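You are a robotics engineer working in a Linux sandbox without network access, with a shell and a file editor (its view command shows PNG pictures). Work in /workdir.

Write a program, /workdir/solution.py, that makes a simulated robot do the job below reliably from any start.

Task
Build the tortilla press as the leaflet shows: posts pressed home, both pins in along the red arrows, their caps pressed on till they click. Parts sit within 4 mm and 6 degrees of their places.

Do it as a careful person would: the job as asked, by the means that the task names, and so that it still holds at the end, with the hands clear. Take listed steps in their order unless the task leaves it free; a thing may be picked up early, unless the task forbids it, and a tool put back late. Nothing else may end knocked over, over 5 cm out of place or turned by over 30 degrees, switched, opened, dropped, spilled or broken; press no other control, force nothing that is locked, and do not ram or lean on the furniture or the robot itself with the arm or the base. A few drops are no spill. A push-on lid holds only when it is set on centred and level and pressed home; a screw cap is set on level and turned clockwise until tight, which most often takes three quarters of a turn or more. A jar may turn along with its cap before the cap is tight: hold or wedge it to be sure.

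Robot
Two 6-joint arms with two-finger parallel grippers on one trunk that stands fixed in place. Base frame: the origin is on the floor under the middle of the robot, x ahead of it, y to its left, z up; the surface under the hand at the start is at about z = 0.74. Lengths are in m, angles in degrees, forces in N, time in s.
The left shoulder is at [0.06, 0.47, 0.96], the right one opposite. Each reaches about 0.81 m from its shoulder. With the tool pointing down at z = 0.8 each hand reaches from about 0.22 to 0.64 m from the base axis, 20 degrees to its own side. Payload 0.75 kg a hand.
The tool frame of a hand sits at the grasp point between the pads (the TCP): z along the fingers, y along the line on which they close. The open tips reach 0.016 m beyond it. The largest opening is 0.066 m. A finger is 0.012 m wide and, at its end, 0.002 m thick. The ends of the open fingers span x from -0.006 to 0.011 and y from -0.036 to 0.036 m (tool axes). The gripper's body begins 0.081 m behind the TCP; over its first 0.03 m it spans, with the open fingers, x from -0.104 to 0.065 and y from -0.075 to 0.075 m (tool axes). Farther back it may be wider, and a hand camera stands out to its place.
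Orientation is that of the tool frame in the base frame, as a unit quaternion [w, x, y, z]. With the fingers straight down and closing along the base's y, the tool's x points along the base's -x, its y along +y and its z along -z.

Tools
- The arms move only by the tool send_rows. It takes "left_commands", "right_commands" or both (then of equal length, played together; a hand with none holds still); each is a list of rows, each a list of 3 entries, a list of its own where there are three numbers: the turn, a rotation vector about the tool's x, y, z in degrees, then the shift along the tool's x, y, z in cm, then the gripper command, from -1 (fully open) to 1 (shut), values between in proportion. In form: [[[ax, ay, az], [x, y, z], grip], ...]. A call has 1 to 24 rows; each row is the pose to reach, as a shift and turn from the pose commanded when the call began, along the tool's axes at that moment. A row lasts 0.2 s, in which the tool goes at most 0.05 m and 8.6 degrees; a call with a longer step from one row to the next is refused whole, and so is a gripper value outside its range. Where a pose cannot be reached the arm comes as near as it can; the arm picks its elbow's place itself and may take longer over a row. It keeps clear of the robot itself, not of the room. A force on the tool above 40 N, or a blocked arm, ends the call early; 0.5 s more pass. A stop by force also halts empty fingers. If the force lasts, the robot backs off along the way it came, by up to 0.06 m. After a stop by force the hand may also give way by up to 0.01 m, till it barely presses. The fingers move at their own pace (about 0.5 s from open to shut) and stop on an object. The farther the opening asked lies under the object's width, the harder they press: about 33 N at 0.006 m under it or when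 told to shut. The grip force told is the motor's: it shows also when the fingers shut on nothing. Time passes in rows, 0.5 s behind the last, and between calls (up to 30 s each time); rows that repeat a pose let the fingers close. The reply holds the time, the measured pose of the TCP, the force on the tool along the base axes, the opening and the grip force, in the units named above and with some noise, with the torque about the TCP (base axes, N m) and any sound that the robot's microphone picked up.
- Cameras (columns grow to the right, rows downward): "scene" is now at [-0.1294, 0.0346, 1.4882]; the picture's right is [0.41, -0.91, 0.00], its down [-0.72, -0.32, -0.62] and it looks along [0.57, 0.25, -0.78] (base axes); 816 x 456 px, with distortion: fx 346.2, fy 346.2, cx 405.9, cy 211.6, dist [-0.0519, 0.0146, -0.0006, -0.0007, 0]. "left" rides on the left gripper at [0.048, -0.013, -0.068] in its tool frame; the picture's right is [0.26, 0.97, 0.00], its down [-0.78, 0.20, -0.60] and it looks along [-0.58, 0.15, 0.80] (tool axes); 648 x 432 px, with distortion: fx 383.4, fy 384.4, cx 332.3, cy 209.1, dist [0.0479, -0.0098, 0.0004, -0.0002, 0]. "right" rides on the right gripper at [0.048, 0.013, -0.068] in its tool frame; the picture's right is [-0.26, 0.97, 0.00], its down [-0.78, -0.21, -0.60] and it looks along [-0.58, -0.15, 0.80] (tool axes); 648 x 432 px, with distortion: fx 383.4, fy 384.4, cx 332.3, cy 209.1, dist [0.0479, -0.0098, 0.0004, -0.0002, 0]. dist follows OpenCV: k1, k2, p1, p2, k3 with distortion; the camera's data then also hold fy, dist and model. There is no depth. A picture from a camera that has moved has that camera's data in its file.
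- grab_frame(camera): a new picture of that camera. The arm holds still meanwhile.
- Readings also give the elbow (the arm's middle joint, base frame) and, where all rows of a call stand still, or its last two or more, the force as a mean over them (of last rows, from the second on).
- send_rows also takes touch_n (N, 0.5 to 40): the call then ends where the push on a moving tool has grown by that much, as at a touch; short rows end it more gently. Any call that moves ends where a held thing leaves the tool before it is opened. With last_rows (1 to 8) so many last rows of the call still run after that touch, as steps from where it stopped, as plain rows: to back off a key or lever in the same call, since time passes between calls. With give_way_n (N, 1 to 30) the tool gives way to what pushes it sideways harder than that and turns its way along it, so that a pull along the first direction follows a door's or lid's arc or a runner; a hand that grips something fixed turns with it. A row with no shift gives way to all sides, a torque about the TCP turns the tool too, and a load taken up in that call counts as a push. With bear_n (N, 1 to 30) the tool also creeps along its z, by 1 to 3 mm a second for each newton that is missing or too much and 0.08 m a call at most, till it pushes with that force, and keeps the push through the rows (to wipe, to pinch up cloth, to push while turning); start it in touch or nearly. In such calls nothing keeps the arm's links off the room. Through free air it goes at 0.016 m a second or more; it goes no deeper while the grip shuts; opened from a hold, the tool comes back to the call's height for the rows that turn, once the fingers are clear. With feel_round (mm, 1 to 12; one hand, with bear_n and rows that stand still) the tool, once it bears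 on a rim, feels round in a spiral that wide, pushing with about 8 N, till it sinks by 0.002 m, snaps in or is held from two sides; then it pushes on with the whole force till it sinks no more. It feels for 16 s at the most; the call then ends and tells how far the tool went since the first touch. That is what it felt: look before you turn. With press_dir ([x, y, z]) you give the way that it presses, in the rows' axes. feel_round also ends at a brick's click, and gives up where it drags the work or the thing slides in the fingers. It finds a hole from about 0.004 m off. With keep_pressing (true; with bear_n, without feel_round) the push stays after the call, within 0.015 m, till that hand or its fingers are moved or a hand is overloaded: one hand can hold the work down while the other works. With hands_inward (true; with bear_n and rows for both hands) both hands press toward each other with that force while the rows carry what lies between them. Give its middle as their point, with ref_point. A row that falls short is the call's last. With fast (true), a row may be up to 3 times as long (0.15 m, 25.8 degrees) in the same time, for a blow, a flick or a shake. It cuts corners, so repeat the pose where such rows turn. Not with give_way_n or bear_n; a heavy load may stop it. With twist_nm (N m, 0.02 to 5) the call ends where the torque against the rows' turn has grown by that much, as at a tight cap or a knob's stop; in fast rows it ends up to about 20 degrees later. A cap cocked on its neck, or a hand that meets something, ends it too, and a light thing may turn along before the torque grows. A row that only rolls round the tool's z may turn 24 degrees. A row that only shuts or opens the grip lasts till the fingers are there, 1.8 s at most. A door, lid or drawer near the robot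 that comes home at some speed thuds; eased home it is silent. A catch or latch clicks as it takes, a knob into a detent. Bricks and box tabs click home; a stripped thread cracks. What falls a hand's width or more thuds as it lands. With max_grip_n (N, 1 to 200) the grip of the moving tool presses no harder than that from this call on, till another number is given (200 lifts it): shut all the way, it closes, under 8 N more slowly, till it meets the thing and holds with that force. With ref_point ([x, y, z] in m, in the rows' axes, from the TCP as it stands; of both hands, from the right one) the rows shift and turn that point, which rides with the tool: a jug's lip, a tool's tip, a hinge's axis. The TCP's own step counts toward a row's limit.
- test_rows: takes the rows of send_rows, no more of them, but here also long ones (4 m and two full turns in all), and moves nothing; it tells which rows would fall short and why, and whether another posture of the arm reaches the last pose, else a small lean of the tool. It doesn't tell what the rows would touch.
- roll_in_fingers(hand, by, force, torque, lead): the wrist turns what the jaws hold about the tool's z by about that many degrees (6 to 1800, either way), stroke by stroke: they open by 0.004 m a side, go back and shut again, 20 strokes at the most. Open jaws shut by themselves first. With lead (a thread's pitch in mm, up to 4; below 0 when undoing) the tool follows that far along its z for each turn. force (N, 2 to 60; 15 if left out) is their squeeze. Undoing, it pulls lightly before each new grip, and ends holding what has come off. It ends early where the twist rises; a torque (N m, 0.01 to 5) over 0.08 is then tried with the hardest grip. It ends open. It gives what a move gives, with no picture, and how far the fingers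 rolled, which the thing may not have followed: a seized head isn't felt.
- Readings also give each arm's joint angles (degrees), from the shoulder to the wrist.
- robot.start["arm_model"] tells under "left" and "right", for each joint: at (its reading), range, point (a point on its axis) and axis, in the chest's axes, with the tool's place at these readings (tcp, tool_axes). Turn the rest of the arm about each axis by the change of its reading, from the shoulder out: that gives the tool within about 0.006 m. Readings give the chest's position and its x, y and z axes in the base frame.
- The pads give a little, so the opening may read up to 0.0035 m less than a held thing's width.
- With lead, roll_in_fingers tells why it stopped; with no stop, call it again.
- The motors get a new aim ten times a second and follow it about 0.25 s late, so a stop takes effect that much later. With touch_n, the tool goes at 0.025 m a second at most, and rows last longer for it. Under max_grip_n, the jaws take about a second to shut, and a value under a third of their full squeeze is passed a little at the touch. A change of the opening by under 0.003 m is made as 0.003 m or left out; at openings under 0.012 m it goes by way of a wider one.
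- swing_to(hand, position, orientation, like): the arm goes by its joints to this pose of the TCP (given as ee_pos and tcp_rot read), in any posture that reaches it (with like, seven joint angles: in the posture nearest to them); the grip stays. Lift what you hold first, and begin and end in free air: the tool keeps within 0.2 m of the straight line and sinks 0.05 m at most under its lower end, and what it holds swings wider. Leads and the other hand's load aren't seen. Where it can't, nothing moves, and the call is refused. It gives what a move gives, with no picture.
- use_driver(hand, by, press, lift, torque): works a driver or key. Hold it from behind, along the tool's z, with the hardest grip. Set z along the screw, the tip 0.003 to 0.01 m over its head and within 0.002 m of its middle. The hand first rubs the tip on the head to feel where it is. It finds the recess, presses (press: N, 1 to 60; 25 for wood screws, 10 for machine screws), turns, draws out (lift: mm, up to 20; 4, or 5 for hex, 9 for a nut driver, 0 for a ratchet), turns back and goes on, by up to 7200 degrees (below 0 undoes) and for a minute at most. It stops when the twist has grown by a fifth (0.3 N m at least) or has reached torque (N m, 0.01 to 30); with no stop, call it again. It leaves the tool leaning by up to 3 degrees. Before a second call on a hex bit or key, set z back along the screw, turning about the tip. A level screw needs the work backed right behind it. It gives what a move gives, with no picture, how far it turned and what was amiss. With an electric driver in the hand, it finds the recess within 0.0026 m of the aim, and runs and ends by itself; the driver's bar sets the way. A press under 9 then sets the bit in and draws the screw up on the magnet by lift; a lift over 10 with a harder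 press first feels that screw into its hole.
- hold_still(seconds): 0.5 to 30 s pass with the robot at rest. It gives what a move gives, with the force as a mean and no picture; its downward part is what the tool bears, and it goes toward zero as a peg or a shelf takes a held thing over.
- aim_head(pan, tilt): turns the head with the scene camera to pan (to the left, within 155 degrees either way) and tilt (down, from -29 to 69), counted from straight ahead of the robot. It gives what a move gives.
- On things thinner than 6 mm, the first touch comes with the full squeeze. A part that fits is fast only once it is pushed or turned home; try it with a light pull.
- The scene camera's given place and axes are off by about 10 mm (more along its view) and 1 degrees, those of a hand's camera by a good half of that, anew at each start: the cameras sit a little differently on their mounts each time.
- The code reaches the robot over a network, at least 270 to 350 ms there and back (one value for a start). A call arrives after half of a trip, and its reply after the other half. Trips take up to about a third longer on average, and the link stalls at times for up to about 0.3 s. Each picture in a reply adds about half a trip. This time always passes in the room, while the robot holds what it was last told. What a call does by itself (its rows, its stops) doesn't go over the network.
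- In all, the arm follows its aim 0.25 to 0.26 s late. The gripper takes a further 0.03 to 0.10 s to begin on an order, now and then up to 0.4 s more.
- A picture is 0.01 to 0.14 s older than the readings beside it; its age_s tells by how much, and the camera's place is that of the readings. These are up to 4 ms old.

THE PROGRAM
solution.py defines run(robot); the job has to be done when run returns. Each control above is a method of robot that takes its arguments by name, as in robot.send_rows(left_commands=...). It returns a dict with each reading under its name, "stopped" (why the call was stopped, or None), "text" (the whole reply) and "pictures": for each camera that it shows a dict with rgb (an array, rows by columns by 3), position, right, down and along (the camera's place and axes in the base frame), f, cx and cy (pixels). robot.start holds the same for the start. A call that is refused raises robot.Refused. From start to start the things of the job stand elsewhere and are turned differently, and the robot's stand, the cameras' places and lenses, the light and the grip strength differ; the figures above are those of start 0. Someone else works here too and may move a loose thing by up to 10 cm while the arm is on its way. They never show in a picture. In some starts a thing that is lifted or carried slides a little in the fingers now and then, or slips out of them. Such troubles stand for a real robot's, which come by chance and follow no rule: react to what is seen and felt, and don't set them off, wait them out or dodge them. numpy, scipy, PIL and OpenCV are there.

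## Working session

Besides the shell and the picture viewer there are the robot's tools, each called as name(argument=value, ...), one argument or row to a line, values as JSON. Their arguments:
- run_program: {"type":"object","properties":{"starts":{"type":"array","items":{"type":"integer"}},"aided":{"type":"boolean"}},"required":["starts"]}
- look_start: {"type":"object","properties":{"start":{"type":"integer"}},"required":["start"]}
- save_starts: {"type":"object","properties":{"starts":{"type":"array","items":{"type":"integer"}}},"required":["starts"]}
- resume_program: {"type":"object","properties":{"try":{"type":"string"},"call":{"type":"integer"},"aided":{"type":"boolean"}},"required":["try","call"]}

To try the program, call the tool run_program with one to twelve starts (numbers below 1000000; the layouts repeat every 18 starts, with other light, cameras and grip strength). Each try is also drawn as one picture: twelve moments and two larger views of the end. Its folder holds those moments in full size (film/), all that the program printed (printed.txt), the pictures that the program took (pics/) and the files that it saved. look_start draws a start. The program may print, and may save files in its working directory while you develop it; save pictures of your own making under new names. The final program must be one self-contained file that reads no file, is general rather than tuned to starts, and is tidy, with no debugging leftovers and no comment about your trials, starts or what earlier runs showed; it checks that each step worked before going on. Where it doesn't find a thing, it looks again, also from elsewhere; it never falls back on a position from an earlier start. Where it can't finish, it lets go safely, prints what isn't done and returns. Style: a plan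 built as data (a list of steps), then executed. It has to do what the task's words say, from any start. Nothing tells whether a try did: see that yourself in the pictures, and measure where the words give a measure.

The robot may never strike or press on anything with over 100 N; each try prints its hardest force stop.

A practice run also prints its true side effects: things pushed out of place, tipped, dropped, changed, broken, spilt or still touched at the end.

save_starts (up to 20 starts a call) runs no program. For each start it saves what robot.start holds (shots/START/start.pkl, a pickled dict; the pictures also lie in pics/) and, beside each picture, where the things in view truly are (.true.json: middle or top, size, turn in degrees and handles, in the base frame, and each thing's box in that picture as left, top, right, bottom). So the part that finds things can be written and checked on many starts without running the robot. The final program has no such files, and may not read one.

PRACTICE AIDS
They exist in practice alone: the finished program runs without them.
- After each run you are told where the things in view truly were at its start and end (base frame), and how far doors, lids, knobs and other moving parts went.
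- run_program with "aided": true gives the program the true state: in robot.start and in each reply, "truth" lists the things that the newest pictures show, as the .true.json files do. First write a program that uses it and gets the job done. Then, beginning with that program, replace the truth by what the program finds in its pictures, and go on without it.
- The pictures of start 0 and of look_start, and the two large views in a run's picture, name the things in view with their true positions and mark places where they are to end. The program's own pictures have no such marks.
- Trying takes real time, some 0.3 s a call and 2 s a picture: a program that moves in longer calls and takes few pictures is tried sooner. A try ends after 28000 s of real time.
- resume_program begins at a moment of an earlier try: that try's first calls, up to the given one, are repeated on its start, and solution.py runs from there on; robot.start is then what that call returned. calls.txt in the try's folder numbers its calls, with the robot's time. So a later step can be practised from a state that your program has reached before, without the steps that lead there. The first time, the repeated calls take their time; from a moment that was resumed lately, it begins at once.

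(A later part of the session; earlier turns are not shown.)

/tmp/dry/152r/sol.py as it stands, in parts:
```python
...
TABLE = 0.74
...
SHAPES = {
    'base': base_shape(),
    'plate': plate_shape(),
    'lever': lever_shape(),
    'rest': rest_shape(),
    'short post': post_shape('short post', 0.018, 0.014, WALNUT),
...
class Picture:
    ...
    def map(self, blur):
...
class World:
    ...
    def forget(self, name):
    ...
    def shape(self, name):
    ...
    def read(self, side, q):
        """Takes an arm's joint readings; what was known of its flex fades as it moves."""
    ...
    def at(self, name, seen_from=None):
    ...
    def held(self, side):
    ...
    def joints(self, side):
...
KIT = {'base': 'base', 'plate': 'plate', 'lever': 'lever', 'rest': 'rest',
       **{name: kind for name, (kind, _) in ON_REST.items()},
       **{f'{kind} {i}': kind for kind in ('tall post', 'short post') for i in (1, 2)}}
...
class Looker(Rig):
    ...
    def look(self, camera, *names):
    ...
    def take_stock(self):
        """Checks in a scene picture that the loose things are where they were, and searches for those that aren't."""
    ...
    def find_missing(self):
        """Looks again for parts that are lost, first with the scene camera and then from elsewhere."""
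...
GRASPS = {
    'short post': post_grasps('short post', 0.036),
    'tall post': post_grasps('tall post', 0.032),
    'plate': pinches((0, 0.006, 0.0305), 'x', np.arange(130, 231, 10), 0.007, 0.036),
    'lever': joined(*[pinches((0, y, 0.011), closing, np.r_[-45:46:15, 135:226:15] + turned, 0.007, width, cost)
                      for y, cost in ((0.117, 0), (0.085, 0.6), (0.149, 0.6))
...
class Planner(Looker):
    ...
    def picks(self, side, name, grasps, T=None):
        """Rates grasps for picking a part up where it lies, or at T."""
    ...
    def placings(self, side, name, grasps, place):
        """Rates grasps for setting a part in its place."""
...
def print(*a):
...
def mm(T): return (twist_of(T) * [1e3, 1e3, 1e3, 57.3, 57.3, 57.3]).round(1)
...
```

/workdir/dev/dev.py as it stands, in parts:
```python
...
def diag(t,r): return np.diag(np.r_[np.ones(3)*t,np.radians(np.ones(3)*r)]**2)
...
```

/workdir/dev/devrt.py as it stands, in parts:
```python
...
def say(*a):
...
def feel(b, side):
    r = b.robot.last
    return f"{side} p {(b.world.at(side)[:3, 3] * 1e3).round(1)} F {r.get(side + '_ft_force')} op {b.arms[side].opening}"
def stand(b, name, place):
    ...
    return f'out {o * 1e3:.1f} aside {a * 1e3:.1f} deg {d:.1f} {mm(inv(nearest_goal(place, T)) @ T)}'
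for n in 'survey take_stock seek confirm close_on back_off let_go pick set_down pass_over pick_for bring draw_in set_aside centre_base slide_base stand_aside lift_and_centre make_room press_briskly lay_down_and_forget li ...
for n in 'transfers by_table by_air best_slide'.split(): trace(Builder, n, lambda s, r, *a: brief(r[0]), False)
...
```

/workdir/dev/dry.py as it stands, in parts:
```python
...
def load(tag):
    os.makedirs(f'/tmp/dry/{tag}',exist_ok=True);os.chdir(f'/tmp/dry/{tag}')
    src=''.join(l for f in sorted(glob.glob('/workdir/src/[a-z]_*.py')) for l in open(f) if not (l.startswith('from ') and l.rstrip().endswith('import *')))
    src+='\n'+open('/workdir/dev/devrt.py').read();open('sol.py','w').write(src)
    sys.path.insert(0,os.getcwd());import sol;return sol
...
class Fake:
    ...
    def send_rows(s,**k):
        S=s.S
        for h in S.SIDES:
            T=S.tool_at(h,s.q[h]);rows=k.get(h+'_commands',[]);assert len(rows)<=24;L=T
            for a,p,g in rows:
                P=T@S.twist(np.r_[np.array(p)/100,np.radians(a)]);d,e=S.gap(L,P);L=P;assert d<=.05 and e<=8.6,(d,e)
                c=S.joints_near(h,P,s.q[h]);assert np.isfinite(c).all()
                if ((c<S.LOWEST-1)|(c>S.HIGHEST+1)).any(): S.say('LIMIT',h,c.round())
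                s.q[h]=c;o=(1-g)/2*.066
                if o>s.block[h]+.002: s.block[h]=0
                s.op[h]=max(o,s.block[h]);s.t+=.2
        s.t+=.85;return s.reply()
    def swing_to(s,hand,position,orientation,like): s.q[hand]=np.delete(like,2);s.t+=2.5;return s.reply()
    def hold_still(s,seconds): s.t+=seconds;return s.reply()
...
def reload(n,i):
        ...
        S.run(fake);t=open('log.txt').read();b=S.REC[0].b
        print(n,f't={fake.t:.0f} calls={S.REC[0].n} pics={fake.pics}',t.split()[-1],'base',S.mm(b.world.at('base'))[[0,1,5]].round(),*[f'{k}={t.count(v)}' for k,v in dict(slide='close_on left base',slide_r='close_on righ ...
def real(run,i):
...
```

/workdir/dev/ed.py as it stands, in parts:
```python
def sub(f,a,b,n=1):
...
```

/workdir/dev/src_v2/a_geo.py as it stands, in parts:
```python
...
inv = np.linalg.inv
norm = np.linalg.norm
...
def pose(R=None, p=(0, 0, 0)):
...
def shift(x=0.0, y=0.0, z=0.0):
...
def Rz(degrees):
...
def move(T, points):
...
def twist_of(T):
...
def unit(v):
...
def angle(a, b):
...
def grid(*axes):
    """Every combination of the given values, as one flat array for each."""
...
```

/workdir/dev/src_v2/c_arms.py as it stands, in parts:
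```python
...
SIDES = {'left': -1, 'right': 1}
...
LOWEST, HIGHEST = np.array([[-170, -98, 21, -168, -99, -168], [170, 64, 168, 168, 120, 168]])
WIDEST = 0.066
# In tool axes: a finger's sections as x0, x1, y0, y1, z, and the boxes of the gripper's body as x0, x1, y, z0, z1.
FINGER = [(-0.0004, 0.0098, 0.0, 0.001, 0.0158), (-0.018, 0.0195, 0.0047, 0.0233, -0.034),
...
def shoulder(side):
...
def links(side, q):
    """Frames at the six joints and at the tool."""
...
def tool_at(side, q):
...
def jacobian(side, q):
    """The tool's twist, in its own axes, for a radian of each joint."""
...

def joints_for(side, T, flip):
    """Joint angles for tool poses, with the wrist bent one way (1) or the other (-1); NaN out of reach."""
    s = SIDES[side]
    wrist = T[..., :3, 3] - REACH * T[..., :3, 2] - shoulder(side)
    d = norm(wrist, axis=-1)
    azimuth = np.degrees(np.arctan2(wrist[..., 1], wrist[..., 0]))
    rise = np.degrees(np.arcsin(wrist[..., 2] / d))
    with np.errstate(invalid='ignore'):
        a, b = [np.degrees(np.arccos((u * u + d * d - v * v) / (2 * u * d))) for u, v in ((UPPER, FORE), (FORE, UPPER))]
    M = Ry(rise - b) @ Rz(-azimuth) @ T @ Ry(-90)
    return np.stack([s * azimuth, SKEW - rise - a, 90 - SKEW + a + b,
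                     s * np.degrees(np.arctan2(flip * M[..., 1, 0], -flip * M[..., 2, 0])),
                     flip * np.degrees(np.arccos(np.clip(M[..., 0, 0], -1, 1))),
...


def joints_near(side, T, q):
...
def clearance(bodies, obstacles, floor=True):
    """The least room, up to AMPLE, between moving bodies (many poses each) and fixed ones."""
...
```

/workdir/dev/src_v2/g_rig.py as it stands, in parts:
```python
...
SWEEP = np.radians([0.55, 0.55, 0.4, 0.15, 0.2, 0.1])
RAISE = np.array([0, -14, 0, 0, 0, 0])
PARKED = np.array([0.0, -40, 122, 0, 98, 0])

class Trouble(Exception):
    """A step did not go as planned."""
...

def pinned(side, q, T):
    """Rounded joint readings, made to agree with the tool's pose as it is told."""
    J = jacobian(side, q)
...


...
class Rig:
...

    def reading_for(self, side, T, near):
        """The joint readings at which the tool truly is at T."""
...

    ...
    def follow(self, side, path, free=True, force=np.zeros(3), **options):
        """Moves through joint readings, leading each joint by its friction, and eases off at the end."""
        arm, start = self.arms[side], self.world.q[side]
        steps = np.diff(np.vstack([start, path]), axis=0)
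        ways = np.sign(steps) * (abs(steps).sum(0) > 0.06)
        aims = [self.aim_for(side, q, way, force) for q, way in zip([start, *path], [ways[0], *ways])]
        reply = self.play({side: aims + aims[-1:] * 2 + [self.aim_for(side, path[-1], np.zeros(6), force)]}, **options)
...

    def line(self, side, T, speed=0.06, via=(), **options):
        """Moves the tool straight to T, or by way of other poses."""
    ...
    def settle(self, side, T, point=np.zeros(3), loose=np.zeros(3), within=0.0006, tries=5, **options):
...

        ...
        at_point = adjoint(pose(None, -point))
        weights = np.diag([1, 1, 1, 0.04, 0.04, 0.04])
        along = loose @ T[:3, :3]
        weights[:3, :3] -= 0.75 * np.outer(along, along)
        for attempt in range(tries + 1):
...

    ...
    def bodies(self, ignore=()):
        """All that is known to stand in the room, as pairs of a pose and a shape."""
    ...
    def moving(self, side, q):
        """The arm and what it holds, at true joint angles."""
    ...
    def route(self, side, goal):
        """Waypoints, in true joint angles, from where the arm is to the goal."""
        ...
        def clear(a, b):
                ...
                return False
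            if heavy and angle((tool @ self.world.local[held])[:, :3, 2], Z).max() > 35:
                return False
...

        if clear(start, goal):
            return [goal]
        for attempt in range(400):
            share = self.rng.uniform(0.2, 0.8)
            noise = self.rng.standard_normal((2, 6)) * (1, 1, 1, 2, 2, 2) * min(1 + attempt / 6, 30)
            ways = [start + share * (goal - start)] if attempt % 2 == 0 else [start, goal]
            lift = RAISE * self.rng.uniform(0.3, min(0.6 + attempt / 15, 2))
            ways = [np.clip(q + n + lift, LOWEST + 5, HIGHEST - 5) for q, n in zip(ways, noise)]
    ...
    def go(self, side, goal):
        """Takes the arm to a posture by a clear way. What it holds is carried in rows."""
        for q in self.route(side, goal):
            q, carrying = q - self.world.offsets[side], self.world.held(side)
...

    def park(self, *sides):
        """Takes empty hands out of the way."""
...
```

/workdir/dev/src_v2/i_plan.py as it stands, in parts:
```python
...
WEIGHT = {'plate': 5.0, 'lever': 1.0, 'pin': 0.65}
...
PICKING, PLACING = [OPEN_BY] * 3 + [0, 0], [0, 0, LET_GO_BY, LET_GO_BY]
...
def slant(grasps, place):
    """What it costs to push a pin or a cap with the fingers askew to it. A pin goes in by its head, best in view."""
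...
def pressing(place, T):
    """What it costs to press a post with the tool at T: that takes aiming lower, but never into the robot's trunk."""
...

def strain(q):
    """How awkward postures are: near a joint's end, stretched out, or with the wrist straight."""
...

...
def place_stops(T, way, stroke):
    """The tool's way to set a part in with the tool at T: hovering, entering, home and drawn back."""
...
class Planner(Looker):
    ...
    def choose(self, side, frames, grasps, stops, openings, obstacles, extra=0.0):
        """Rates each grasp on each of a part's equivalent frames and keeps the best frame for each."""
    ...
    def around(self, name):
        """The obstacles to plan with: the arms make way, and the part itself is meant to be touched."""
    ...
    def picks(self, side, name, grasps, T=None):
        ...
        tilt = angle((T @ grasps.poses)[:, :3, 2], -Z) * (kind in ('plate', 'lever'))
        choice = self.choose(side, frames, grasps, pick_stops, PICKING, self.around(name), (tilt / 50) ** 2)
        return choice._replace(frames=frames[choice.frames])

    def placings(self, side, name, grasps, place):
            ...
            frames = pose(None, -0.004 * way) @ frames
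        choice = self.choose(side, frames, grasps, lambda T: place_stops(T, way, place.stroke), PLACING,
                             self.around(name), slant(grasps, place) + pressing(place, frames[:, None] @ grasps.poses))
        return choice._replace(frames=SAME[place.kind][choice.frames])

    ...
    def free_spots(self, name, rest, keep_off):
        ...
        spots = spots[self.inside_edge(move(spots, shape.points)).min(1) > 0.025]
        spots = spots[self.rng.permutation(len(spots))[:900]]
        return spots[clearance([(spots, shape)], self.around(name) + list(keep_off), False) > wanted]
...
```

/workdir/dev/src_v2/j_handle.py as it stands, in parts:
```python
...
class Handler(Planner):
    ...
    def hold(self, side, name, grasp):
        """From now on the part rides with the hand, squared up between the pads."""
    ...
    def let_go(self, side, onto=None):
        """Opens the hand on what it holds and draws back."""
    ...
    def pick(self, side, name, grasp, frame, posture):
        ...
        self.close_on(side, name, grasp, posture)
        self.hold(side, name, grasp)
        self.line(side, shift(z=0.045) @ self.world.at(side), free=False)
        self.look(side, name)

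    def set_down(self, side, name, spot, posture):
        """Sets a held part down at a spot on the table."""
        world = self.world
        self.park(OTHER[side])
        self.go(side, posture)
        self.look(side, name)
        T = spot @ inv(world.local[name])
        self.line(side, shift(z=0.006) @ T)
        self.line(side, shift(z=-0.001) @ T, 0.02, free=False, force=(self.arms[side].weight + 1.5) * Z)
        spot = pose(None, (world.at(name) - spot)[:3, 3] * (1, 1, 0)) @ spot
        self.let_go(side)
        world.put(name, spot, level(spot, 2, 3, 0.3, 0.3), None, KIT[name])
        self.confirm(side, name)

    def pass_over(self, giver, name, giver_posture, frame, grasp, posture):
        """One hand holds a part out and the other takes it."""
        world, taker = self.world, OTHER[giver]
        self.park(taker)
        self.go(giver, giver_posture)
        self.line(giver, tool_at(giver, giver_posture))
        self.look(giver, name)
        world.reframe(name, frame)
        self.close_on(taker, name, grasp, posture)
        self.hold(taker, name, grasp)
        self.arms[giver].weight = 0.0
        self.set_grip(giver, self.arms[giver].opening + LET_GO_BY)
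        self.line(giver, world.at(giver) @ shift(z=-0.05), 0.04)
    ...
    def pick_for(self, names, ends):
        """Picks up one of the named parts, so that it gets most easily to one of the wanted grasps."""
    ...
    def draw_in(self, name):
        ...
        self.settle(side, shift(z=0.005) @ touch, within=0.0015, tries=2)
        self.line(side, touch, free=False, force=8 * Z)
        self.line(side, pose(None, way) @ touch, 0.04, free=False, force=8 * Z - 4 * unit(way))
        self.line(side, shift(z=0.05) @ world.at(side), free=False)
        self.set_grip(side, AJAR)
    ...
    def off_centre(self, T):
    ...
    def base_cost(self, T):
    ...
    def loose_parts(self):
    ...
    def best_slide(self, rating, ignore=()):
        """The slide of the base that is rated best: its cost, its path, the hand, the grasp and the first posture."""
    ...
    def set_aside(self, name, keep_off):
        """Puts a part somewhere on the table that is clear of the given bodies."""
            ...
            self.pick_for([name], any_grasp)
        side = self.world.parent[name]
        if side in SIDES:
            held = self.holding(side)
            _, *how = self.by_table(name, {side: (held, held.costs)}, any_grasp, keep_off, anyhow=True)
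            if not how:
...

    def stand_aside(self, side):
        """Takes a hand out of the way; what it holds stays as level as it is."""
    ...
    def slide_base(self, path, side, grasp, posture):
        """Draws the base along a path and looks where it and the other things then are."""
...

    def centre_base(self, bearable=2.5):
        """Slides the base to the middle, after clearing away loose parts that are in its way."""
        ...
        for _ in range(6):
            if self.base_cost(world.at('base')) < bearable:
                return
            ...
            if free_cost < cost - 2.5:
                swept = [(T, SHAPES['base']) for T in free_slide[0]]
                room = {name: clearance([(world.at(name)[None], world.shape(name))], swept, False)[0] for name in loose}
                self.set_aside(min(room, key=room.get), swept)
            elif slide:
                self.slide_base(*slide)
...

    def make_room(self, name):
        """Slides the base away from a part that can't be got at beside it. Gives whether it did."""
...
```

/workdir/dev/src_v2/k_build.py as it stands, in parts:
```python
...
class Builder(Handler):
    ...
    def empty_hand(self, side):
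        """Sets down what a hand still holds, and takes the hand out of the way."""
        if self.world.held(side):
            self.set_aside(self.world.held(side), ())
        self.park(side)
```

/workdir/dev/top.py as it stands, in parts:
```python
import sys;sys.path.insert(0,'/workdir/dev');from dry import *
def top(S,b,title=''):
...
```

View /tmp/m.png

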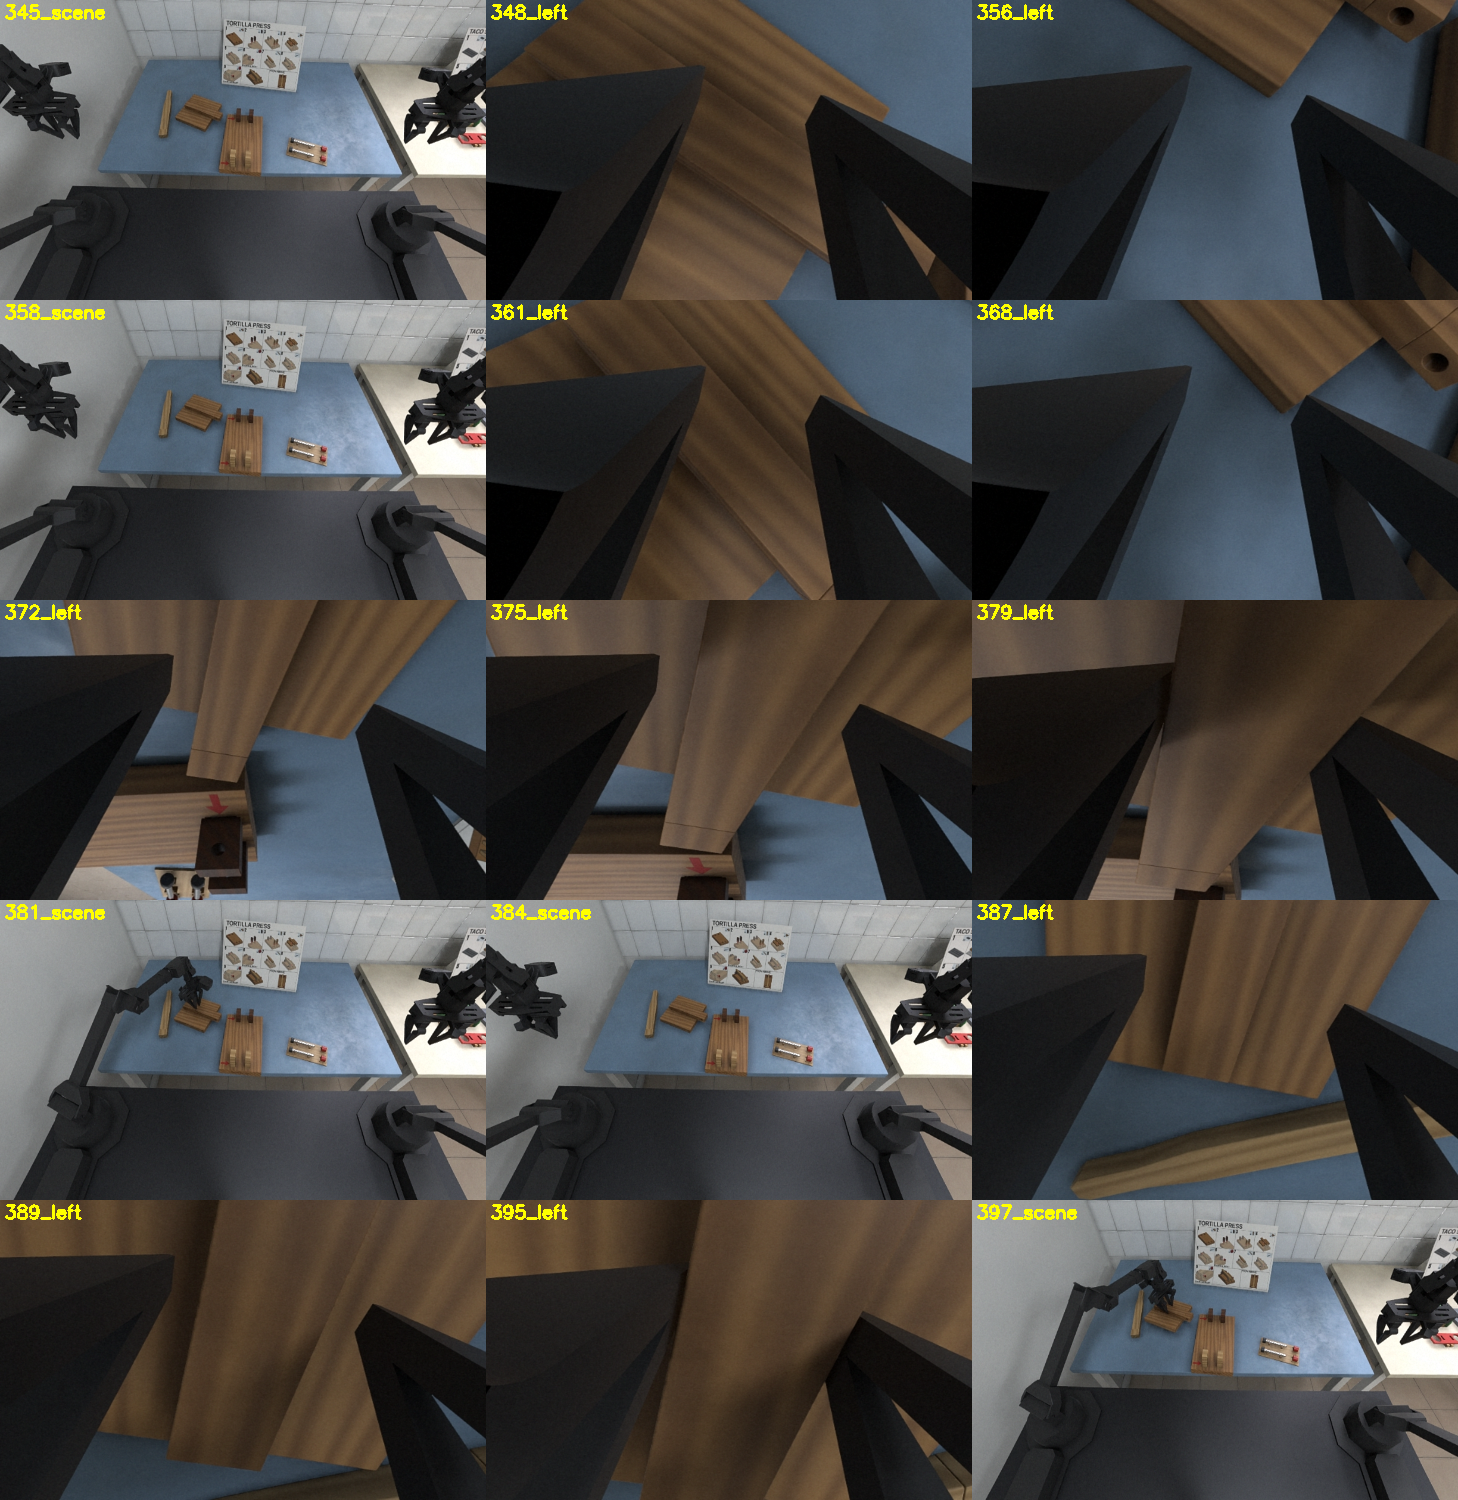

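```bash
cd /workdir; cat dev/ed.py; python3 - <<'EOF'
import sys;sys.path.insert(0,'/workdir/dev');from ed import *
sub('c_arms.py',"WIDEST = 0.066\n","WIDEST, LIFTABLE = 0.066, 10.4\n")
sub('c_arms.py','''def joints_for(side, T, flip):''','''def burden(side, q, weight):
    """The torque on the shoulder from the arm and its load. Beyond LIFTABLE it holds and lowers, but doesn't lift."""
    frames = links(side, q)
    elbow, wrist, tool = (norm((frames[i][..., :3, 3] - shoulder(side))[..., :2], axis=-1) for i in (2, 3, 6))
    return 8.6 * elbow + 7.75 * wrist + (2.65 + weight) * tool


def joints_for(side, T, flip):''')
sub('g_rig.py','''RAISE = np.array([0, -14, 0, 0, 0, 0])
''','''RAISE, RAISE_FOREARM = np.array([[0, -14, 0, 0, 0, 0], [0, 0, -14, 0, 14, 0]])
NEARNESS = np.diag([1, 1, 1, 0.04, 0.04, 0.04])
''')
sub('g_rig.py','''def pinned(side, q, T):''','''def sparing(side, q, highest):
    """As the posture q, with the shoulder raised no higher than given: elbow and wrist make up, and the hand leans."""
    T, q = tool_at(side, q), np.where(RAISE, max(q[1], highest), q)
    for _ in range(4):
        J = NEARNESS @ jacobian(side, q) * (RAISE == 0)
        q = q + np.degrees(np.linalg.pinv(J) @ NEARNESS @ twist_of(inv(tool_at(side, q)) @ T))
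    return np.maximum(q, LOWEST + 2)


def pinned(side, q, T):''')
sub('g_rig.py','''    def reading_for(self, side, T, near):''','''    def overburdened(self, side, support=0.0):
        return burden(side, self.world.joints(side), self.arms[side].weight - support) > LIFTABLE

    def reading_for(self, side, T, near):''')
sub('g_rig.py','''        arm, start = self.arms[side], self.world.q[side]
        steps =''','''        arm, start = self.arms[side], self.world.q[side]
        if self.overburdened(side, force[2]):
            path = np.array([sparing(side, q, start[1]) for q in path])
        steps =''')
sub('g_rig.py','''        weights = np.diag([1, 1, 1, 0.04, 0.04, 0.04])
        along = loose @ T[:3, :3]
''','''        weights, along = NEARNESS.copy(), loose @ T[:3, :3]
''')
sub('g_rig.py','''            if heavy and angle(''','''            if b[1] < a[1] - 1 and burden(side, q, self.arms[side].weight).max() > LIFTABLE:
                return False
            if heavy and angle(''')
sub('g_rig.py','''            return [goal]
        for attempt in range(400):''','''            return [goal]
        upward = RAISE_FOREARM if self.overburdened(side) else RAISE
        for attempt in range(400):''')
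sub('g_rig.py','lift = RAISE * self.rng','lift = upward * self.rng')
sub('g_rig.py','''        for q in self.route(side, goal):''','''        if self.overburdened(side):
            goal = sparing(side, goal, min(self.world.joints(side)[1], goal[1] + 10))
        for q in self.route(side, goal):''')
sub('i_plan.py','''def strain(q):''','''def heft(side, kind, T):
    """What it costs to hold a part with the tool at T, so far out that the shoulder can't lift it."""
    excess = burden(side, joints_for(side, T, 1), WEIGHT.get(kind, 0.0)) - LIFTABLE
    return 4 * np.fmax(excess, 0) ** 2


def strain(q):''')
sub('i_plan.py','''        choice = self.choose(side, frames, grasps, pick_stops, PICKING, self.around(name), (tilt / 50) ** 2)
''','''        extra = (tilt / 50) ** 2 + np.minimum(heft(side, kind, T @ grasps.poses), 2.5)
        choice = self.choose(side, frames, grasps, pick_stops, PICKING, self.around(name), extra)
''')
sub('i_plan.py','''        choice = self.choose(side, frames, grasps, lambda T: place_stops(T, way, place.stroke), PLACING,
                             self.around(name), slant(grasps, place) + pressing(place, frames[:, None] @ grasps.poses))
''','''        tools = frames[:, None] @ grasps.poses
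        extra = slant(grasps, place) + pressing(place, tools) + heft(side, place.kind, tools)
        choice = self.choose(side, frames, grasps, lambda T: place_stops(T, way, place.stroke), PLACING,
                             self.around(name), extra)
''')
sub('i_plan.py','''        spots = spots[self.rng.permutation''','''        side = self.world.parent[name]
        if side in SIDES and self.overburdened(side):
            spots = spots[joints_for(side, spots @ inv(self.world.local[name]), 1)[:, 1] > self.world.joints(side)[1]]
        spots = spots[self.rng.permutation''')
sub('j_handle.py','''        self.hold(side, name, grasp)
        self.line(side, shift(z=0.045) @ self.world.at(side), free=False)
        self.look(side, name)
''','''        self.hold(side, name, grasp)
        if self.overburdened(side) and self.world.at(name)[2, 3] < TABLE + 0.005:
            self.haul_in(side, name)
        self.line(side, shift(z=0.045) @ self.world.at(side), free=False)
        self.look(side, name)

    def haul(self, side, ignore=()):
        """Tool poses along the best free way on the table to where the shoulder can lift what it holds, if any."""
        heading, length = grid(np.arange(0, 360, 10), np.arange(0.02, 0.17, 0.02))
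        shifts = np.linspace(0, 1, 9)[:, None, None] * move(Rz(heading), X) * length[:, None]
        tools = pose(None, shifts) @ self.world.at(side)
        q = joints_near(side, tools, self.world.joints(side))
        light = np.flatnonzero(burden(side, q[-1], self.arms[side].weight) < LIFTABLE - 0.3)
        room = np.array([clearance(self.moving(side, stage[light]), self.bodies([side, *ignore]), False) for stage in q])
        costs = length[light] + 8 * np.clip(0.015 - room, 0, None).mean(0)
        free = (room[1:] > np.clip(room[0] - 0.002, -0.001, 0.004)).all(0)
        return tools[:, light[free][costs[free].argmin()]] if free.any() else ()

    def haul_in(self, side, name):
        """Slides a heavy part toward the shoulder before it is lifted. A loose part in its way is moved first."""
        world, way, cleared = self.world, self.haul(side), self.haul(side, self.loose_parts())
        if len(way):
            force = self.arms[side].weight * Z - 1.5 * unit((way[-1] - way[0])[:3, 3])
            self.line(side, shift(z=0.003) @ way[-1], 0.04, free=False, force=force)
        elif len(cleared):
            swept = [(T @ world.local[name], world.shape(name)) for T in cleared]
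            self.let_go(side)
            self.clear_away(swept)
            raise Trouble(f'the {KIT[name]} was hemmed in')
''')
sub('j_handle.py','''        self.line(side, touch, free=False, force=8 * Z)
        self.line(side, pose(None, way) @ touch, 0.04, free=False, force=8 * Z - 4 * unit(way))
''','''        push = 8 + 2 * WEIGHT.get(KIT[name], 0.0)
        self.line(side, touch, free=False, force=push * Z)
        self.line(side, pose(None, way) @ touch, 0.04, free=False, force=push * (Z - 0.5 * unit(way)))
''')
sub('j_handle.py','''    def stand_aside(self, side):''','''    def clear_away(self, swept):
        """Sets aside the loose part that is most in the way of the given bodies."""
        room = {name: clearance([(self.world.at(name)[None], self.world.shape(name))], swept, False)[0]
                for name in self.loose_parts()}
        self.set_aside(min(room, key=room.get), swept)

    def stand_aside(self, side):''')
sub('j_handle.py','''                swept = [(T, SHAPES['base']) for T in free_slide[0]]
                room = {name: clearance([(world.at(name)[None], world.shape(name))], swept, False)[0] for name in loose}
                self.set_aside(min(room, key=room.get), swept)
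''','''                self.clear_away([(T, SHAPES['base']) for T in free_slide[0]])
''')
sub('j_handle.py','''            if self.base_cost(world.at('base')) < bearable:''','''            if self.base_cost(world.at('base')) < bearable or any(map(self.overburdened, SIDES)):''')
sub('k_build.py','''        """Sets down what a hand still holds, and takes the hand out of the way."""
        if self.world.held(side):
            self.set_aside(self.world.held(side), ())
        self.park(side)
''','''        """Sets down what a hand still holds, at last on whatever is beneath it, and takes the hand out of the way."""
        world, name = self.world, self.world.held(side)
        if name and self.attempt < 2:
            self.set_aside(name, ())
        elif name:
            lower = shift(z=-np.arange(0, 0.4, 0.002)) @ world.at(side)
            room = clearance([(lower @ world.local[name], world.shape(name))], self.bodies([side]))
            self.line(side, lower[np.argmax(room < 0)], 0.03, free=False, force=(self.arms[side].weight + 1.5) * Z)
            self.let_go(side)
        self.park(side)
''')
EOF
grep -n "def pose" -A12 src/a_geo.py; grep -n "RAISE" src/*.py; awk 'length>120 {print FILENAME": "FNR}' src/*.py
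```

```text
def sub(f,a,b,n=1):
    p='/workdir/src/'+f;s=open(p).read();assert s.count(a)>=1,(f,a);assert n==0 or s.count(a)==n,(f,a,s.count(a));open(p,'w').write(s.replace(a,b))
def cut(f,a,z,b):
    """replace from a up to (not including) z"""
    p='/workdir/src/'+f;s=open(p).read();assert s.count(a)==1,(f,a,s.count(a));i=s.index(a);j=s.index(z,i+len(a)) if z else len(s);open(p,'w').write(s[:i]+b+s[j:])
22:def pose(R=None, p=(0, 0, 0)):
23-    R, p = np.eye(3) if R is None else R, np.asarray(p, float)
24-    T = np.zeros(np.broadcast_shapes(R.shape[:-2], p.shape[:-1]) + (4, 4))
25-    T[..., :3, :3], T[..., :3, 3], T[..., 3, 3] = R, p, 1
26-    return T
27-
28-
29-def shift(x=0.0, y=0.0, z=0.0):
30-    return pose(None, np.stack(np.broadcast_arrays(x, y, z), -1))
31-
32-
33-def about(axis, degrees):
34-    a = np.radians(degrees)
src/g_rig.py:12:RAISE, RAISE_FOREARM = np.array([[0, -14, 0, 0, 0, 0], [0, 0, -14, 0, 14, 0]])
src/g_rig.py:34:    T, q = tool_at(side, q), np.where(RAISE, max(q[1], highest), q)
src/g_rig.py:36:        J = NEARNESS @ jacobian(side, q) * (RAISE == 0)
src/g_rig.py:268:        upward = RAISE_FOREARM if self.overburdened(side) else RAISE
src/j_handle.py: 114
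```

```bash
cd /workdir; python3 - <<'EOF'
import sys;sys.path.insert(0,'/workdir/dev');from ed import *
sub('j_handle.py','''        room = np.array([clearance(self.moving(side, stage[light]), self.bodies([side, *ignore]), False) for stage in q])
''','''        obstacles = self.bodies([side, *ignore])
        room = np.array([clearance(self.moving(side, stage[light]), obstacles, False) for stage in q])
''')
s=open('dev/dry.py').read()
s=s.replace("                s.q[h]=c;o=","                s.heavy(h,c);s.q[h]=c;o=")
s=s.replace("    def swing_to(s,hand,position,orientation,like): s.q","""    def heavy(s,h,c):
        S=s.S;b=S.REC[0].b
        if b and b.arms[h].weight>3 and c[1]<s.q[h][1]-.3 and S.burden(h,c,5)>10.6 and S.tool_at(h,c)[2,3]>.79: S.say('HEAVY',h,c.round(),S.burden(h,c,5))
    def swing_to(s,hand,position,orientation,like): s.q""")
s=s.replace("limit='LIMIT')","limit='LIMIT',heavy='HEAVY',haul='> haul_in',lac='> centre_base 1\\n')")
open('dev/dry.py','w').write(s)
s=open('dev/devrt.py').read()
s=s.replace("set_aside centre_base","set_aside haul_in clear_away centre_base")
s=s.replace("op {b.arms[side].opening}\"","op {b.arms[side].opening}\" + (f' tau {burden(side, b.world.joints(side), 5):.2f} q {b.world.q[side][1:3].round(1)}' if b.arms[side].weight > 3 else '')")
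open('dev/devrt.py','w').write(s)
EOF
timeout 560 python3 dev/dry.py 8 10 11 4 1 7 3 17
```

```text
10 t=946 calls=550 pics=178 cpu=47 base [441. -10. -89.] slide_r=2 down=4 air=2 drag=1 lac=1 | #550 The press is built.
8 t=937 calls=536 pics=169 cpu=48 base [411. -11. -91.] slide_r=3 down=1 air=2 drag=2 haul=1 lac=1 | #536 The press is built.
11 t=842 calls=500 pics=165 cpu=37 base [420.   7. -81.] slide=1 down=1 air=4 | #500 The press is built.
4 t=957 calls=546 pics=174 cpu=47 base [384. -31. -97.] slide_r=2 down=2 air=4 lac=1 | #546 The press is built.
1 t=806 calls=473 pics=156 cpu=31 base [378. -18. -90.] slide_r=2 air=2 lac=1 | #473 The press is built.
7 t=861 calls=511 pics=170 cpu=57 base [383. -28. -98.] slide_r=1 down=2 air=4 | #511 The press is built.
3 t=929 calls=532 pics=168 cpu=45 base [359.  -1.  85.] slide_r=1 down=2 air=4 drag=1 blind=1 | #532 The press is built.
17 t=922 calls=532 pics=170 cpu=55 base [382. -18. -84.] slide_r=3 down=2 air=2 lac=1 | #532 The press is built.
```

```bash
cd /workdir; timeout 560 python3 dev/dry.py 0 2 5 6 9 12 13 14 15 16; for n in 0 1 2 3 4 5 6 7 8 9 10 11 12 13 14 15 16 17; do echo -n "$n: "; sed -n '/======== 6/,/======== 7/p' /tmp/dry/$n/log.txt | grep -o "> \(slide_base\|set_down\|draw_in\|haul_in\|stand_aside\|pick [a-z]*\|set_aside [a-z]*\)\|tau [0-9.]* q [^]]*]" | uniq | tr '\n' ' '; echo; done
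```

```text
2 t=878 calls=514 pics=166 cpu=48 base [389.  28. -99.] slide=1 down=2 air=3 | #514 The press is built.
0 t=942 calls=544 pics=172 cpu=49 base [386.  16.  96.] slide=1 down=2 air=3 drag=3 | #544 The press is built.
5 t=876 calls=509 pics=165 cpu=33 base [392.  27. -96.] slide=3 down=1 air=2 | #509 The press is built.
6 t=865 calls=510 pics=166 cpu=37 base [395.  41. -95.] slide=1 down=2 air=3 | #510 The press is built.
12 t=781 calls=466 pics=156 cpu=34 base [381.  14. -87.] slide=1 air=3 | #466 The press is built.
9 t=831 calls=484 pics=156 cpu=56 base [374. -19.  80.] slide_r=1 air=4 blind=1 | #484 The press is built.
13 t=807 calls=473 pics=157 cpu=38 base [387. -24. -88.] slide_r=1 down=1 air=2 | #473 The press is built.
14 t=896 calls=528 pics=172 cpu=41 base [376.  15. -84.] slide=2 down=2 air=3 drag=1 | #528 The press is built.
15 t=935 calls=545 pics=175 cpu=44 base [386.  42.  94.] slide=2 down=3 air=3 | #545 The press is built.
16 t=923 calls=538 pics=175 cpu=54 base [390.  81.  78.] slide=3 down=1 air=4 drag=1 | #538 The press is built.
0: > pick left tau 8.63 q [38.1 92.2] tau 10.43 q [43.1 70.5] tau 10.46 q [44.5 71. ] tau 10.47 q [44.9 71.2] 
1: > pick left tau 7.30 q [ 24.7 118.2] > slide_base > stand_aside tau 11.04 q [48.8 58.9] tau 11.06 q [50.  59.6] tau 11.07 q [50.5 59.8] 
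2: > pick left tau 7.70 q [ 26.2 113.1] tau 10.44 q [42.9 68.7] tau 10.47 q [44.2 69.4] tau 10.48 q [44.7 69.6] 
3: > pick left tau 9.41 q [41.1 83.8] tau 10.48 q [43.7 67.2] tau 10.52 q [45.  67.9] tau 10.53 q [45.4 68.1] 
4: > pick left tau 9.00 q [35.  97.6] > slide_base > stand_aside tau 11.27 q [51.  54.7] tau 11.29 q [52.2 55.4] tau 11.30 q [52.6 55.6] 
5: > pick left tau 7.74 q [ 26.3 112.9] tau 10.50 q [43.7 67.3] tau 10.53 q [44.9 68. ] tau 10.55 q [45.4 68.2] 
6: > pick left tau 9.42 q [37.5 90.6] tau 10.44 q [42.9 68.4] tau 10.47 q [44.2 69.1] tau 10.48 q [44.6 69.3] 
7: > pick left tau 9.44 q [37.1 93.4] tau 11.19 q [50.  56.7] tau 11.22 q [51.2 57.4] tau 11.23 q [51.6 57.6] 
8: > pick left tau 11.33 q [54.1 59.4] > haul_in > slide_base > stand_aside > slide_base > stand_aside tau 11.27 q [51.3 54.2] tau 11.30 q [52.4 54.9] tau 11.31 q [52.8 55.1] 
9: > pick left tau 8.87 q [ 33.7 101. ] tau 10.66 q [44.3 68.2] tau 10.69 q [45.6 68.7] tau 10.70 q [46.1 68.9] 
10: > draw_in > slide_base > stand_aside > pick left tau 9.63 q [41.7 84.3] tau 11.64 q [56.4 44.1] tau 11.66 q [57.4 45.1] tau 11.66 q [57.8 45.3] 
11: > pick left tau 10.16 q [42.4 82.8] tau 11.17 q [50.9 54.9] tau 11.20 q [52.  55.7] tau 11.21 q [52.4 55.9] 
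12: > pick left tau 8.89 q [ 33.6 100.5] tau 10.54 q [43.6 68.8] tau 10.57 q [44.9 69.4] tau 10.58 q [45.4 69.6] 
13: > pick left tau 6.91 q [ 21.2 125.3] tau 11.26 q [51.7 53.4] tau 11.28 q [52.8 54.1] tau 11.29 q [53.2 54.3] 
14: > pick left tau 6.71 q [ 20.2 124.8] tau 10.61 q [45.3 64.2] tau 10.64 q [46.6 64.9] tau 10.65 q [47.  65.1] 
15: > pick left tau 9.03 q [36.3 92.3] tau 10.36 q [43.8 66.3] tau 10.39 q [45.  67.1] tau 10.40 q [45.4 67.3] 
16: > slide_base > stand_aside > pick left tau 7.81 q [ 27.9 108.7] tau 9.72 q [37.7 77.7] tau 9.76 q [39.1 78.4] tau 9.77 q [39.5 78.5] 
17: > pick left tau 8.83 q [ 33.  101.6] > slide_base > stand_aside tau 11.17 q [51.  54.6] tau 11.19 q [52.2 55.4] tau 11.20 q [52.6 55.6] 
```

```bash
cd /workdir; sed -n '/======== 6/,/======== 7/p' /tmp/dry/16/log.txt | grep -v "camer\|left  \|right " | cut -c1-150 | head -40;  sed -n '/======== 6/,/======== 7/p' /tmp/dry/16/log.txt | grep "picks\|placings" | head -20; echo; sed -n '/======== 6/,/======== 7/p' /tmp/dry/10/log.txt | grep -v "picks left plate\|: True" | cut -c1-150 | head -50
```

```text
#225  ======== 6 plate  t=378.6 cpu=29
#225  > begin plate[ 0.  0. 34.]
#225   > take_stock
#225    < route left 1 [  0. -40. 122.   0.  98.   0.] 
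#228   > centre_base 9
#228    < best_slide 12.03 
#228    < best_slide 12.03 
#228    > slide_base [..] left G[ -20.  112.   70.   -0. -150.   -0.] [ 46.  14. 116.  41.  42.  90.]
#228     > stand_aside right
#228     > close_on left base G[ -20.  112.   70.   -0. -150.   -0.] [ 46.  14. 116.  41.  42.  90.]
#229      < route left 1 [ 46.  14. 116.  41.  42.  90.] 
#230      > confirm left base
#232      > confirm left base
#234      < settle 0.00 
#237     < push [0. 0. 0.] left p [276.8  85.3 810.1] F [0, 0, 0] op 0.035 
#237     > back_off left 0.046
#241     > take_stock
#241      < route left 1 [  0. -40. 122.   0.  98.   0.] 
#243    < best_slide 11.88 
#243    < best_slide 11.88 
#243   > lift_and_centre plate plate[ 0.  0. 34.]
#243    < picks left plate 0.2 n 20 
#243    < placings left plate 0.2 n 10 
#243   > offer (plate) plate[ 0.  0. 34.] (left right)
#243    > bring (plate) plate[ 0.  0. 34.] (left right)
#243     < placings left plate 0.2 n 10 
#243     > pick_for (plate) {left right}
#243      < picks left plate 0.2 n 20 
#243      > pick left plate G[  -0.   11.   39.  127. -127.    0.] [430. 348. 740.   0.   0. -86.] [ 18.  20. 107.   0.  54.  22.]
#243       > close_on left plate G[  -0.   11.   39.  127. -127.    0.] [ 18.  20. 107.   0.  54.  22.]
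#244        < route left 1 [ 18.  20. 107.   0.  54.  22.] 
#245        > confirm left plate
#247        > confirm left plate
#249        < settle 0.00 
#250       < hold left p [440.7 349.3 779.3] F [0, 0, 0] op 0.035 tau 7.81 q [ 27.9 108.7] off [-0.  0.  0.  0. -0.  0.] 
#252     < placings left plate 0.2 n 1 
#252    < route left 3 [  50.   34.   74.   -0.   72. -142.] 
#257    < inspect out 71.0 aside 0.0 deg 0.0 [-0.  0. 71.  0. -0. -0.] 
#260    < take_view True 
#262    < inspect out 36.0 aside 0.0 deg 0.0 [ 0.  0. 36.  0. -0. -0.] 
#243    < picks left plate 0.2 n 20 
#243    < placings left plate 0.2 n 10 
#243    < picks right plate inf n 0 
#243    < placings right plate inf n 0 
#243     < placings left plate 0.2 n 10 
#243     < placings right plate inf n 0 
#243      < picks left plate 0.2 n 20 
#243      < picks right plate inf n 0 
#252     < placings left plate 0.2 n 1 

#228  ======== 6 plate  t=390.7 cpu=17
#228  > begin plate[ 0.  0. 34.]
#228   > take_stock
#228    < route left 1 [  0. -40. 122.   0.  98.   0.] 
#229    < route right 1 [  0. -40. 122.   0.  98.   0.] 
#231   > centre_base 9
#231   > lift_and_centre plate plate[ 0.  0. 34.]
#231    < placings left plate 9.2 n 1 
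#231    < picks right plate inf n 0 
#231    < placings right plate 2.3 n 5 
#231    < placings left plate 6.3 n 2 
#231    < placings right plate 4.4 n 3 
#231    > pick_for (plate) {left right}
#231     < picks right plate inf n 0 
#231     > draw_in plate
#232      < route left 1 [ 24.  42.  70.   9.  49. -26.] 
#233      > confirm left plate
#236      < settle 0.00 
#241    > centre_base 1
#241     < best_slide 0.5212 
#241     < best_slide 0.5212 
#241     > slide_base [..] right G[  39.  112.   68.   -0. -135.   -0.] [26. 38. 83. 56. 42. 91.]
#241      > stand_aside left
#241       < route left 1 [  0. -40. 122.   0.  98.   0.] 
#242      > close_on right base G[  39.  112.   68.   -0. -135.   -0.] [26. 38. 83. 56. 42. 91.]
#243       < route right 1 [26. 38. 83. 56. 42. 91.] 
#244       > confirm right base
#246       > confirm right base
#248       < settle 0.00 
#251      < push [0. 0. 0.] right p [554.1 -47.  807.6] F [0, 0, 0] op 0.035 
#251      > back_off right 0.046
#255      > take_stock
#255       < route right 1 [  0. -40. 122.   0.  98.   0.] 
#257   > offer (plate) plate[ 0.  0. 34.] (left right)
#257    > bring (plate) plate[ 0.  0. 34.] (left right)
#257     < placings left plate 7.8 n 1 
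#257     < placings right plate 3.8 n 3 
#257     > pick_for (plate) {left right}
#257      < picks right plate inf n 0 
#257      < picks right plate inf n 0 
#257      < by_table 8.589 
#257      < transfers 11.59 
#257      > pick left plate G[  -0.    7.   40. -116.  116.   20.] [484. 225. 740.   0.   0. 156.] [  21.   35.   83.   22.   65. -103.]
#257       > close_on left plate G[  -0.    7.   40. -116.  116.   20.] [  21.   35.   83.   22.   65. -103.]
#258        < route left 1 [  21.   35.   83.   22.   65. -103.] 
#259        > confirm left plate
#261        > confirm left plate
#263        < settle 0.00 
#264       < hold left p [481.  218.4 780.4] F [0, 0, 0] op 0.035 tau 9.63 q [41.7 84.3] off [-0.  0. -0.  0. -0. -0.] 
#266     < placings left plate 7.8 n 1 
```

```bash
cd /workdir; python3 - <<'EOF'
import sys;sys.path.insert(0,'/workdir/dev');from ed import *
cut('j_handle.py','    def centre_base(','    def make_room(','''    def centre_base(self, bearable=2.5, aside=0.0):
        """Slides the base to the middle, or that far aside of it, after clearing away loose parts in its way."""
        world = self.world

        def rating(T):
            return self.base_cost(shift(y=-aside) @ T)

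        for _ in range(6):
            if rating(world.at('base')) < bearable or any(map(self.overburdened, SIDES)):
                return
            self.find_missing()
            cost, *slide = self.best_slide(rating)
            loose = self.loose_parts() * (not any(map(world.held, SIDES)))
            free_cost, *free_slide = self.best_slide(rating, loose)
            if free_cost < cost - 2.5:
                self.clear_away([(T, SHAPES['base']) for T in free_slide[0]])
            elif slide:
                self.slide_base(*slide)
            else:
                return

    def lift_and_centre(self, name, place):
        """Where no hand can take a part straight to its place, one lifts it while the other slides the base nearer."""
        world, grasps, base = self.world, GRASPS[place.kind], self.world.at('base')
        if world.parent[name] in SIDES or any((self.picks(side, name, grasps).costs +
                                               self.placings(side, name, grasps, place).costs < 6).any()
                                              for side in SIDES):
            return
        aside = 0.02 * np.sign(world.at(name)[1, 3])
        world.local['base'] = shift(*(-0.7 * self.off_centre(shift(y=-aside) @ base))) @ base
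        ends = {side: self.placings(side, name, grasps, place).costs for side in SIDES}
        world.local['base'] = base
        for _ in range(3):
            if world.parent[name] not in SIDES:
                self.pick_for([name], ends)
        self.centre_base(1, aside)

''')
sub('j_handle.py','''        if world.parent[name] in SIDES or any((self.picks(side, name, grasps).costs +
                                               self.placings(side, name, grasps, place).costs < 6).any()
                                              for side in SIDES):
            return
''','''        direct = (self.picks(side, name, grasps).costs + self.placings(side, name, grasps, place).costs
                  for side in SIDES)
        if world.parent[name] in SIDES or min(map(min, direct)) < 6:
            return
''')
s=open('dev/dry.py').read()
s=s.replace("lac='> centre_base 1\\n'","lac='> centre_base 1 '")
open('dev/dry.py','w').write(s)
EOF
awk 'length>120 {print FILENAME": "FNR}' src/*.py
cat > dev/plates.sh <<'EOF'
for f in "$@"; do echo -n "$f: "; sed -n '/======== 6/,/======== 7/p' $f/log.txt | grep -o "> \(slide_base\|set_down\|draw_in\|haul_in\|clear_away\|pick [a-z]*\|set_aside [a-z]*\)\|tau [0-9.]* q [^]]*]\|PRINT.*\|HEAVY\|STOPPED" | uniq | tr '\n' ' '; echo; done
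EOF
chmod +x dev/plates.sh; timeout 560 python3 dev/dry.py 8 10 4 1 17 13; cd /tmp/dry; /workdir/dev/plates.sh 8 10 4 1 17 13
```

```text
10 t=920 calls=536 pics=174 cpu=41 base [ 436.  -29. -103.] slide_r=1 down=4 air=2 drag=1 lac=1 | #536 The press is built.
8 t=938 calls=536 pics=169 cpu=45 base [410.   5. -92.] slide_r=3 down=1 air=2 drag=2 haul=1 lac=1 | #536 The press is built.
1 t=802 calls=472 pics=156 cpu=34 base [392.  -8. -93.] slide_r=2 air=2 lac=1 | #472 The press is built.
4 t=926 calls=532 pics=170 cpu=47 base [386.  -4. -88.] slide_r=3 down=2 air=2 lac=1 | #532 The press is built.
13 t=807 calls=473 pics=157 cpu=36 base [387. -24. -88.] slide_r=1 down=1 air=2 | #473 The press is built.
17 t=944 calls=547 pics=174 cpu=63 base [380. -14. -85.] slide_r=3 down=2 air=3 lac=1 | #547 The press is built.
8: > pick left tau 11.33 q [54.1 59.4] > haul_in > slide_base tau 10.96 q [47.5 61.5] tau 10.99 q [48.7 62.1] tau 11.00 q [49.1 62.3] 
10: > draw_in > pick left tau 9.63 q [41.7 84.3] tau 11.76 q [57. 43.] tau 11.78 q [58.  43.9] tau 11.78 q [58.4 44.2] 
4: > pick left tau 9.00 q [35.  97.6] > slide_base tau 10.90 q [47.3 61.8] tau 10.93 q [48.6 62.4] tau 10.94 q [49.  62.6] 
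1: > pick left tau 7.30 q [ 24.7 118.2] > slide_base tau 10.97 q [47.7 61.1] tau 11.00 q [48.9 61.7] tau 11.01 q [49.3 61.9] 
17: > pick left tau 8.83 q [ 33.  101.6] > slide_base tau 11.06 q [49.5 57.5] tau 11.08 q [50.7 58.2] tau 11.09 q [51.2 58.4] 
13: > pick left tau 6.91 q [ 21.2 125.3] tau 11.26 q [51.7 53.4] tau 11.28 q [52.8 54.1] tau 11.29 q [53.2 54.3] 
```

```bash
cd /workdir; sed -n '/======== 6/,/======== 7/p' /tmp/dry/10/log.txt | grep -v "picks left plate\|: True" | cut -c1-150 | sed -n '15,50p'; cat > /tmp/t.py <<'EOF'
import sys;sys.path.insert(0,'/workdir/dev');from dry import *
S,b=reload(10,6)
b.take_stock()
ch=b.choose
def spy(side,*a,**k):
    r=ch(side,*a,**k);print(side,r.costs.min().round(1),end='; ');return r
b.choose=spy
b.world.forget('plate')
for aside in (0,.02):
    r=b.best_slide(lambda T:b.base_cost(S.shift(y=-aside)@T));print('\n',r[0],len(r)>1 and S.mm(r[1][-1]))
print(b.table,S.mm(b.world.at('base')))
EOF
python3 /tmp/t.py
```

```text
#231     > draw_in plate
#232      < route left 1 [ 24.  42.  70.   9.  49. -26.] 
#233      > confirm left plate
#236      < settle 0.00 
#241    > pick_for (plate) {left right}
#241     < picks right plate inf n 0 
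#241     > pick left plate G[  -0.    7.   40. -116.  116.   20.] [484. 225. 740.   0.   0. 156.] [  21.   35.   83.   22.   65. -103.]
#241      > close_on left plate G[  -0.    7.   40. -116.  116.   20.] [  21.   35.   83.   22.   65. -103.]
#242       < route left 1 [  21.   35.   83.   22.   65. -103.] 
#243       > confirm left plate
#245       > confirm left plate
#247       < settle 0.00 
#248      < hold left p [481.  218.4 780.4] F [0, 0, 0] op 0.035 tau 9.63 q [41.7 84.3] off [-0.  0. -0.  0. -0. -0.] 
#250    > centre_base 1 0.02
#250     < best_slide 3.793 
#250     < best_slide 3.793 
#250   > offer (plate) plate[ 0.  0. 34.] (left right)
#250    > bring (plate) plate[ 0.  0. 34.] (left right)
#250     < placings left plate 9.2 n 1 
#250     < placings right plate 2.3 n 5 
#250     < placings left plate 9.2 n 1 
#250     < picks right plate inf n 0 
#250     < by_table 9.8 
#250     < transfers 12.8 
#250    < route left 3 [ 57.  55.  37. -14.  74.  47.] 
#254    < inspect out 71.0 aside 0.0 deg 0.0 [-0.  0. 71.  0. -0.  0.] 
#256    < route right 1 [ 17.  40.  99. 109.  55.  82.] 
#257    < take_view True 
#257  > enter left plate plate[ 0.  0. 34.] (right left)
#257   > line_up left plate plate[ 0.  0. 34.] 0.0315 (right left) [0. 0. 0.]
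#259    < inspect out 36.0 aside 0.0 deg 0.0 [-0. -0. 36.  0.  0.  0.] 
#260    < settle 0.00 
#262    < inspect out 31.5 aside 0.0 deg 0.0 [ 0.  -0.  31.5  0.   0.   0. ] 
#262    < settle 0.00 
#263   < advance (0.019 0.5) met 0.0 out 19.0 aside 0.0 deg 0.0 [-0. -0. 19.  0.  0.  0.] left p [443.2 -30.6 833.4] F [0, 0, 0] op 0.035 tau 11.76 q 
#265   < inspect out 19.0 aside 0.0 deg 0.0 [-0. -0. 19.  0.  0.  0.] 
left inf; right inf; left inf; right 2.3; 
 0.5212443255794998 [441.4  -9.9 740.    0.    0.  -88.9]
left inf; right inf; left inf; right inf; left inf; right inf; left inf; right inf; left inf; right inf; left inf; right inf; left inf; right inf; 
 3.79316308918228 False
[[ 0.322 -0.682]
 [ 1.056  0.593]] [ 436.   -29.   740.    -0.    -0.  -102.6]
```

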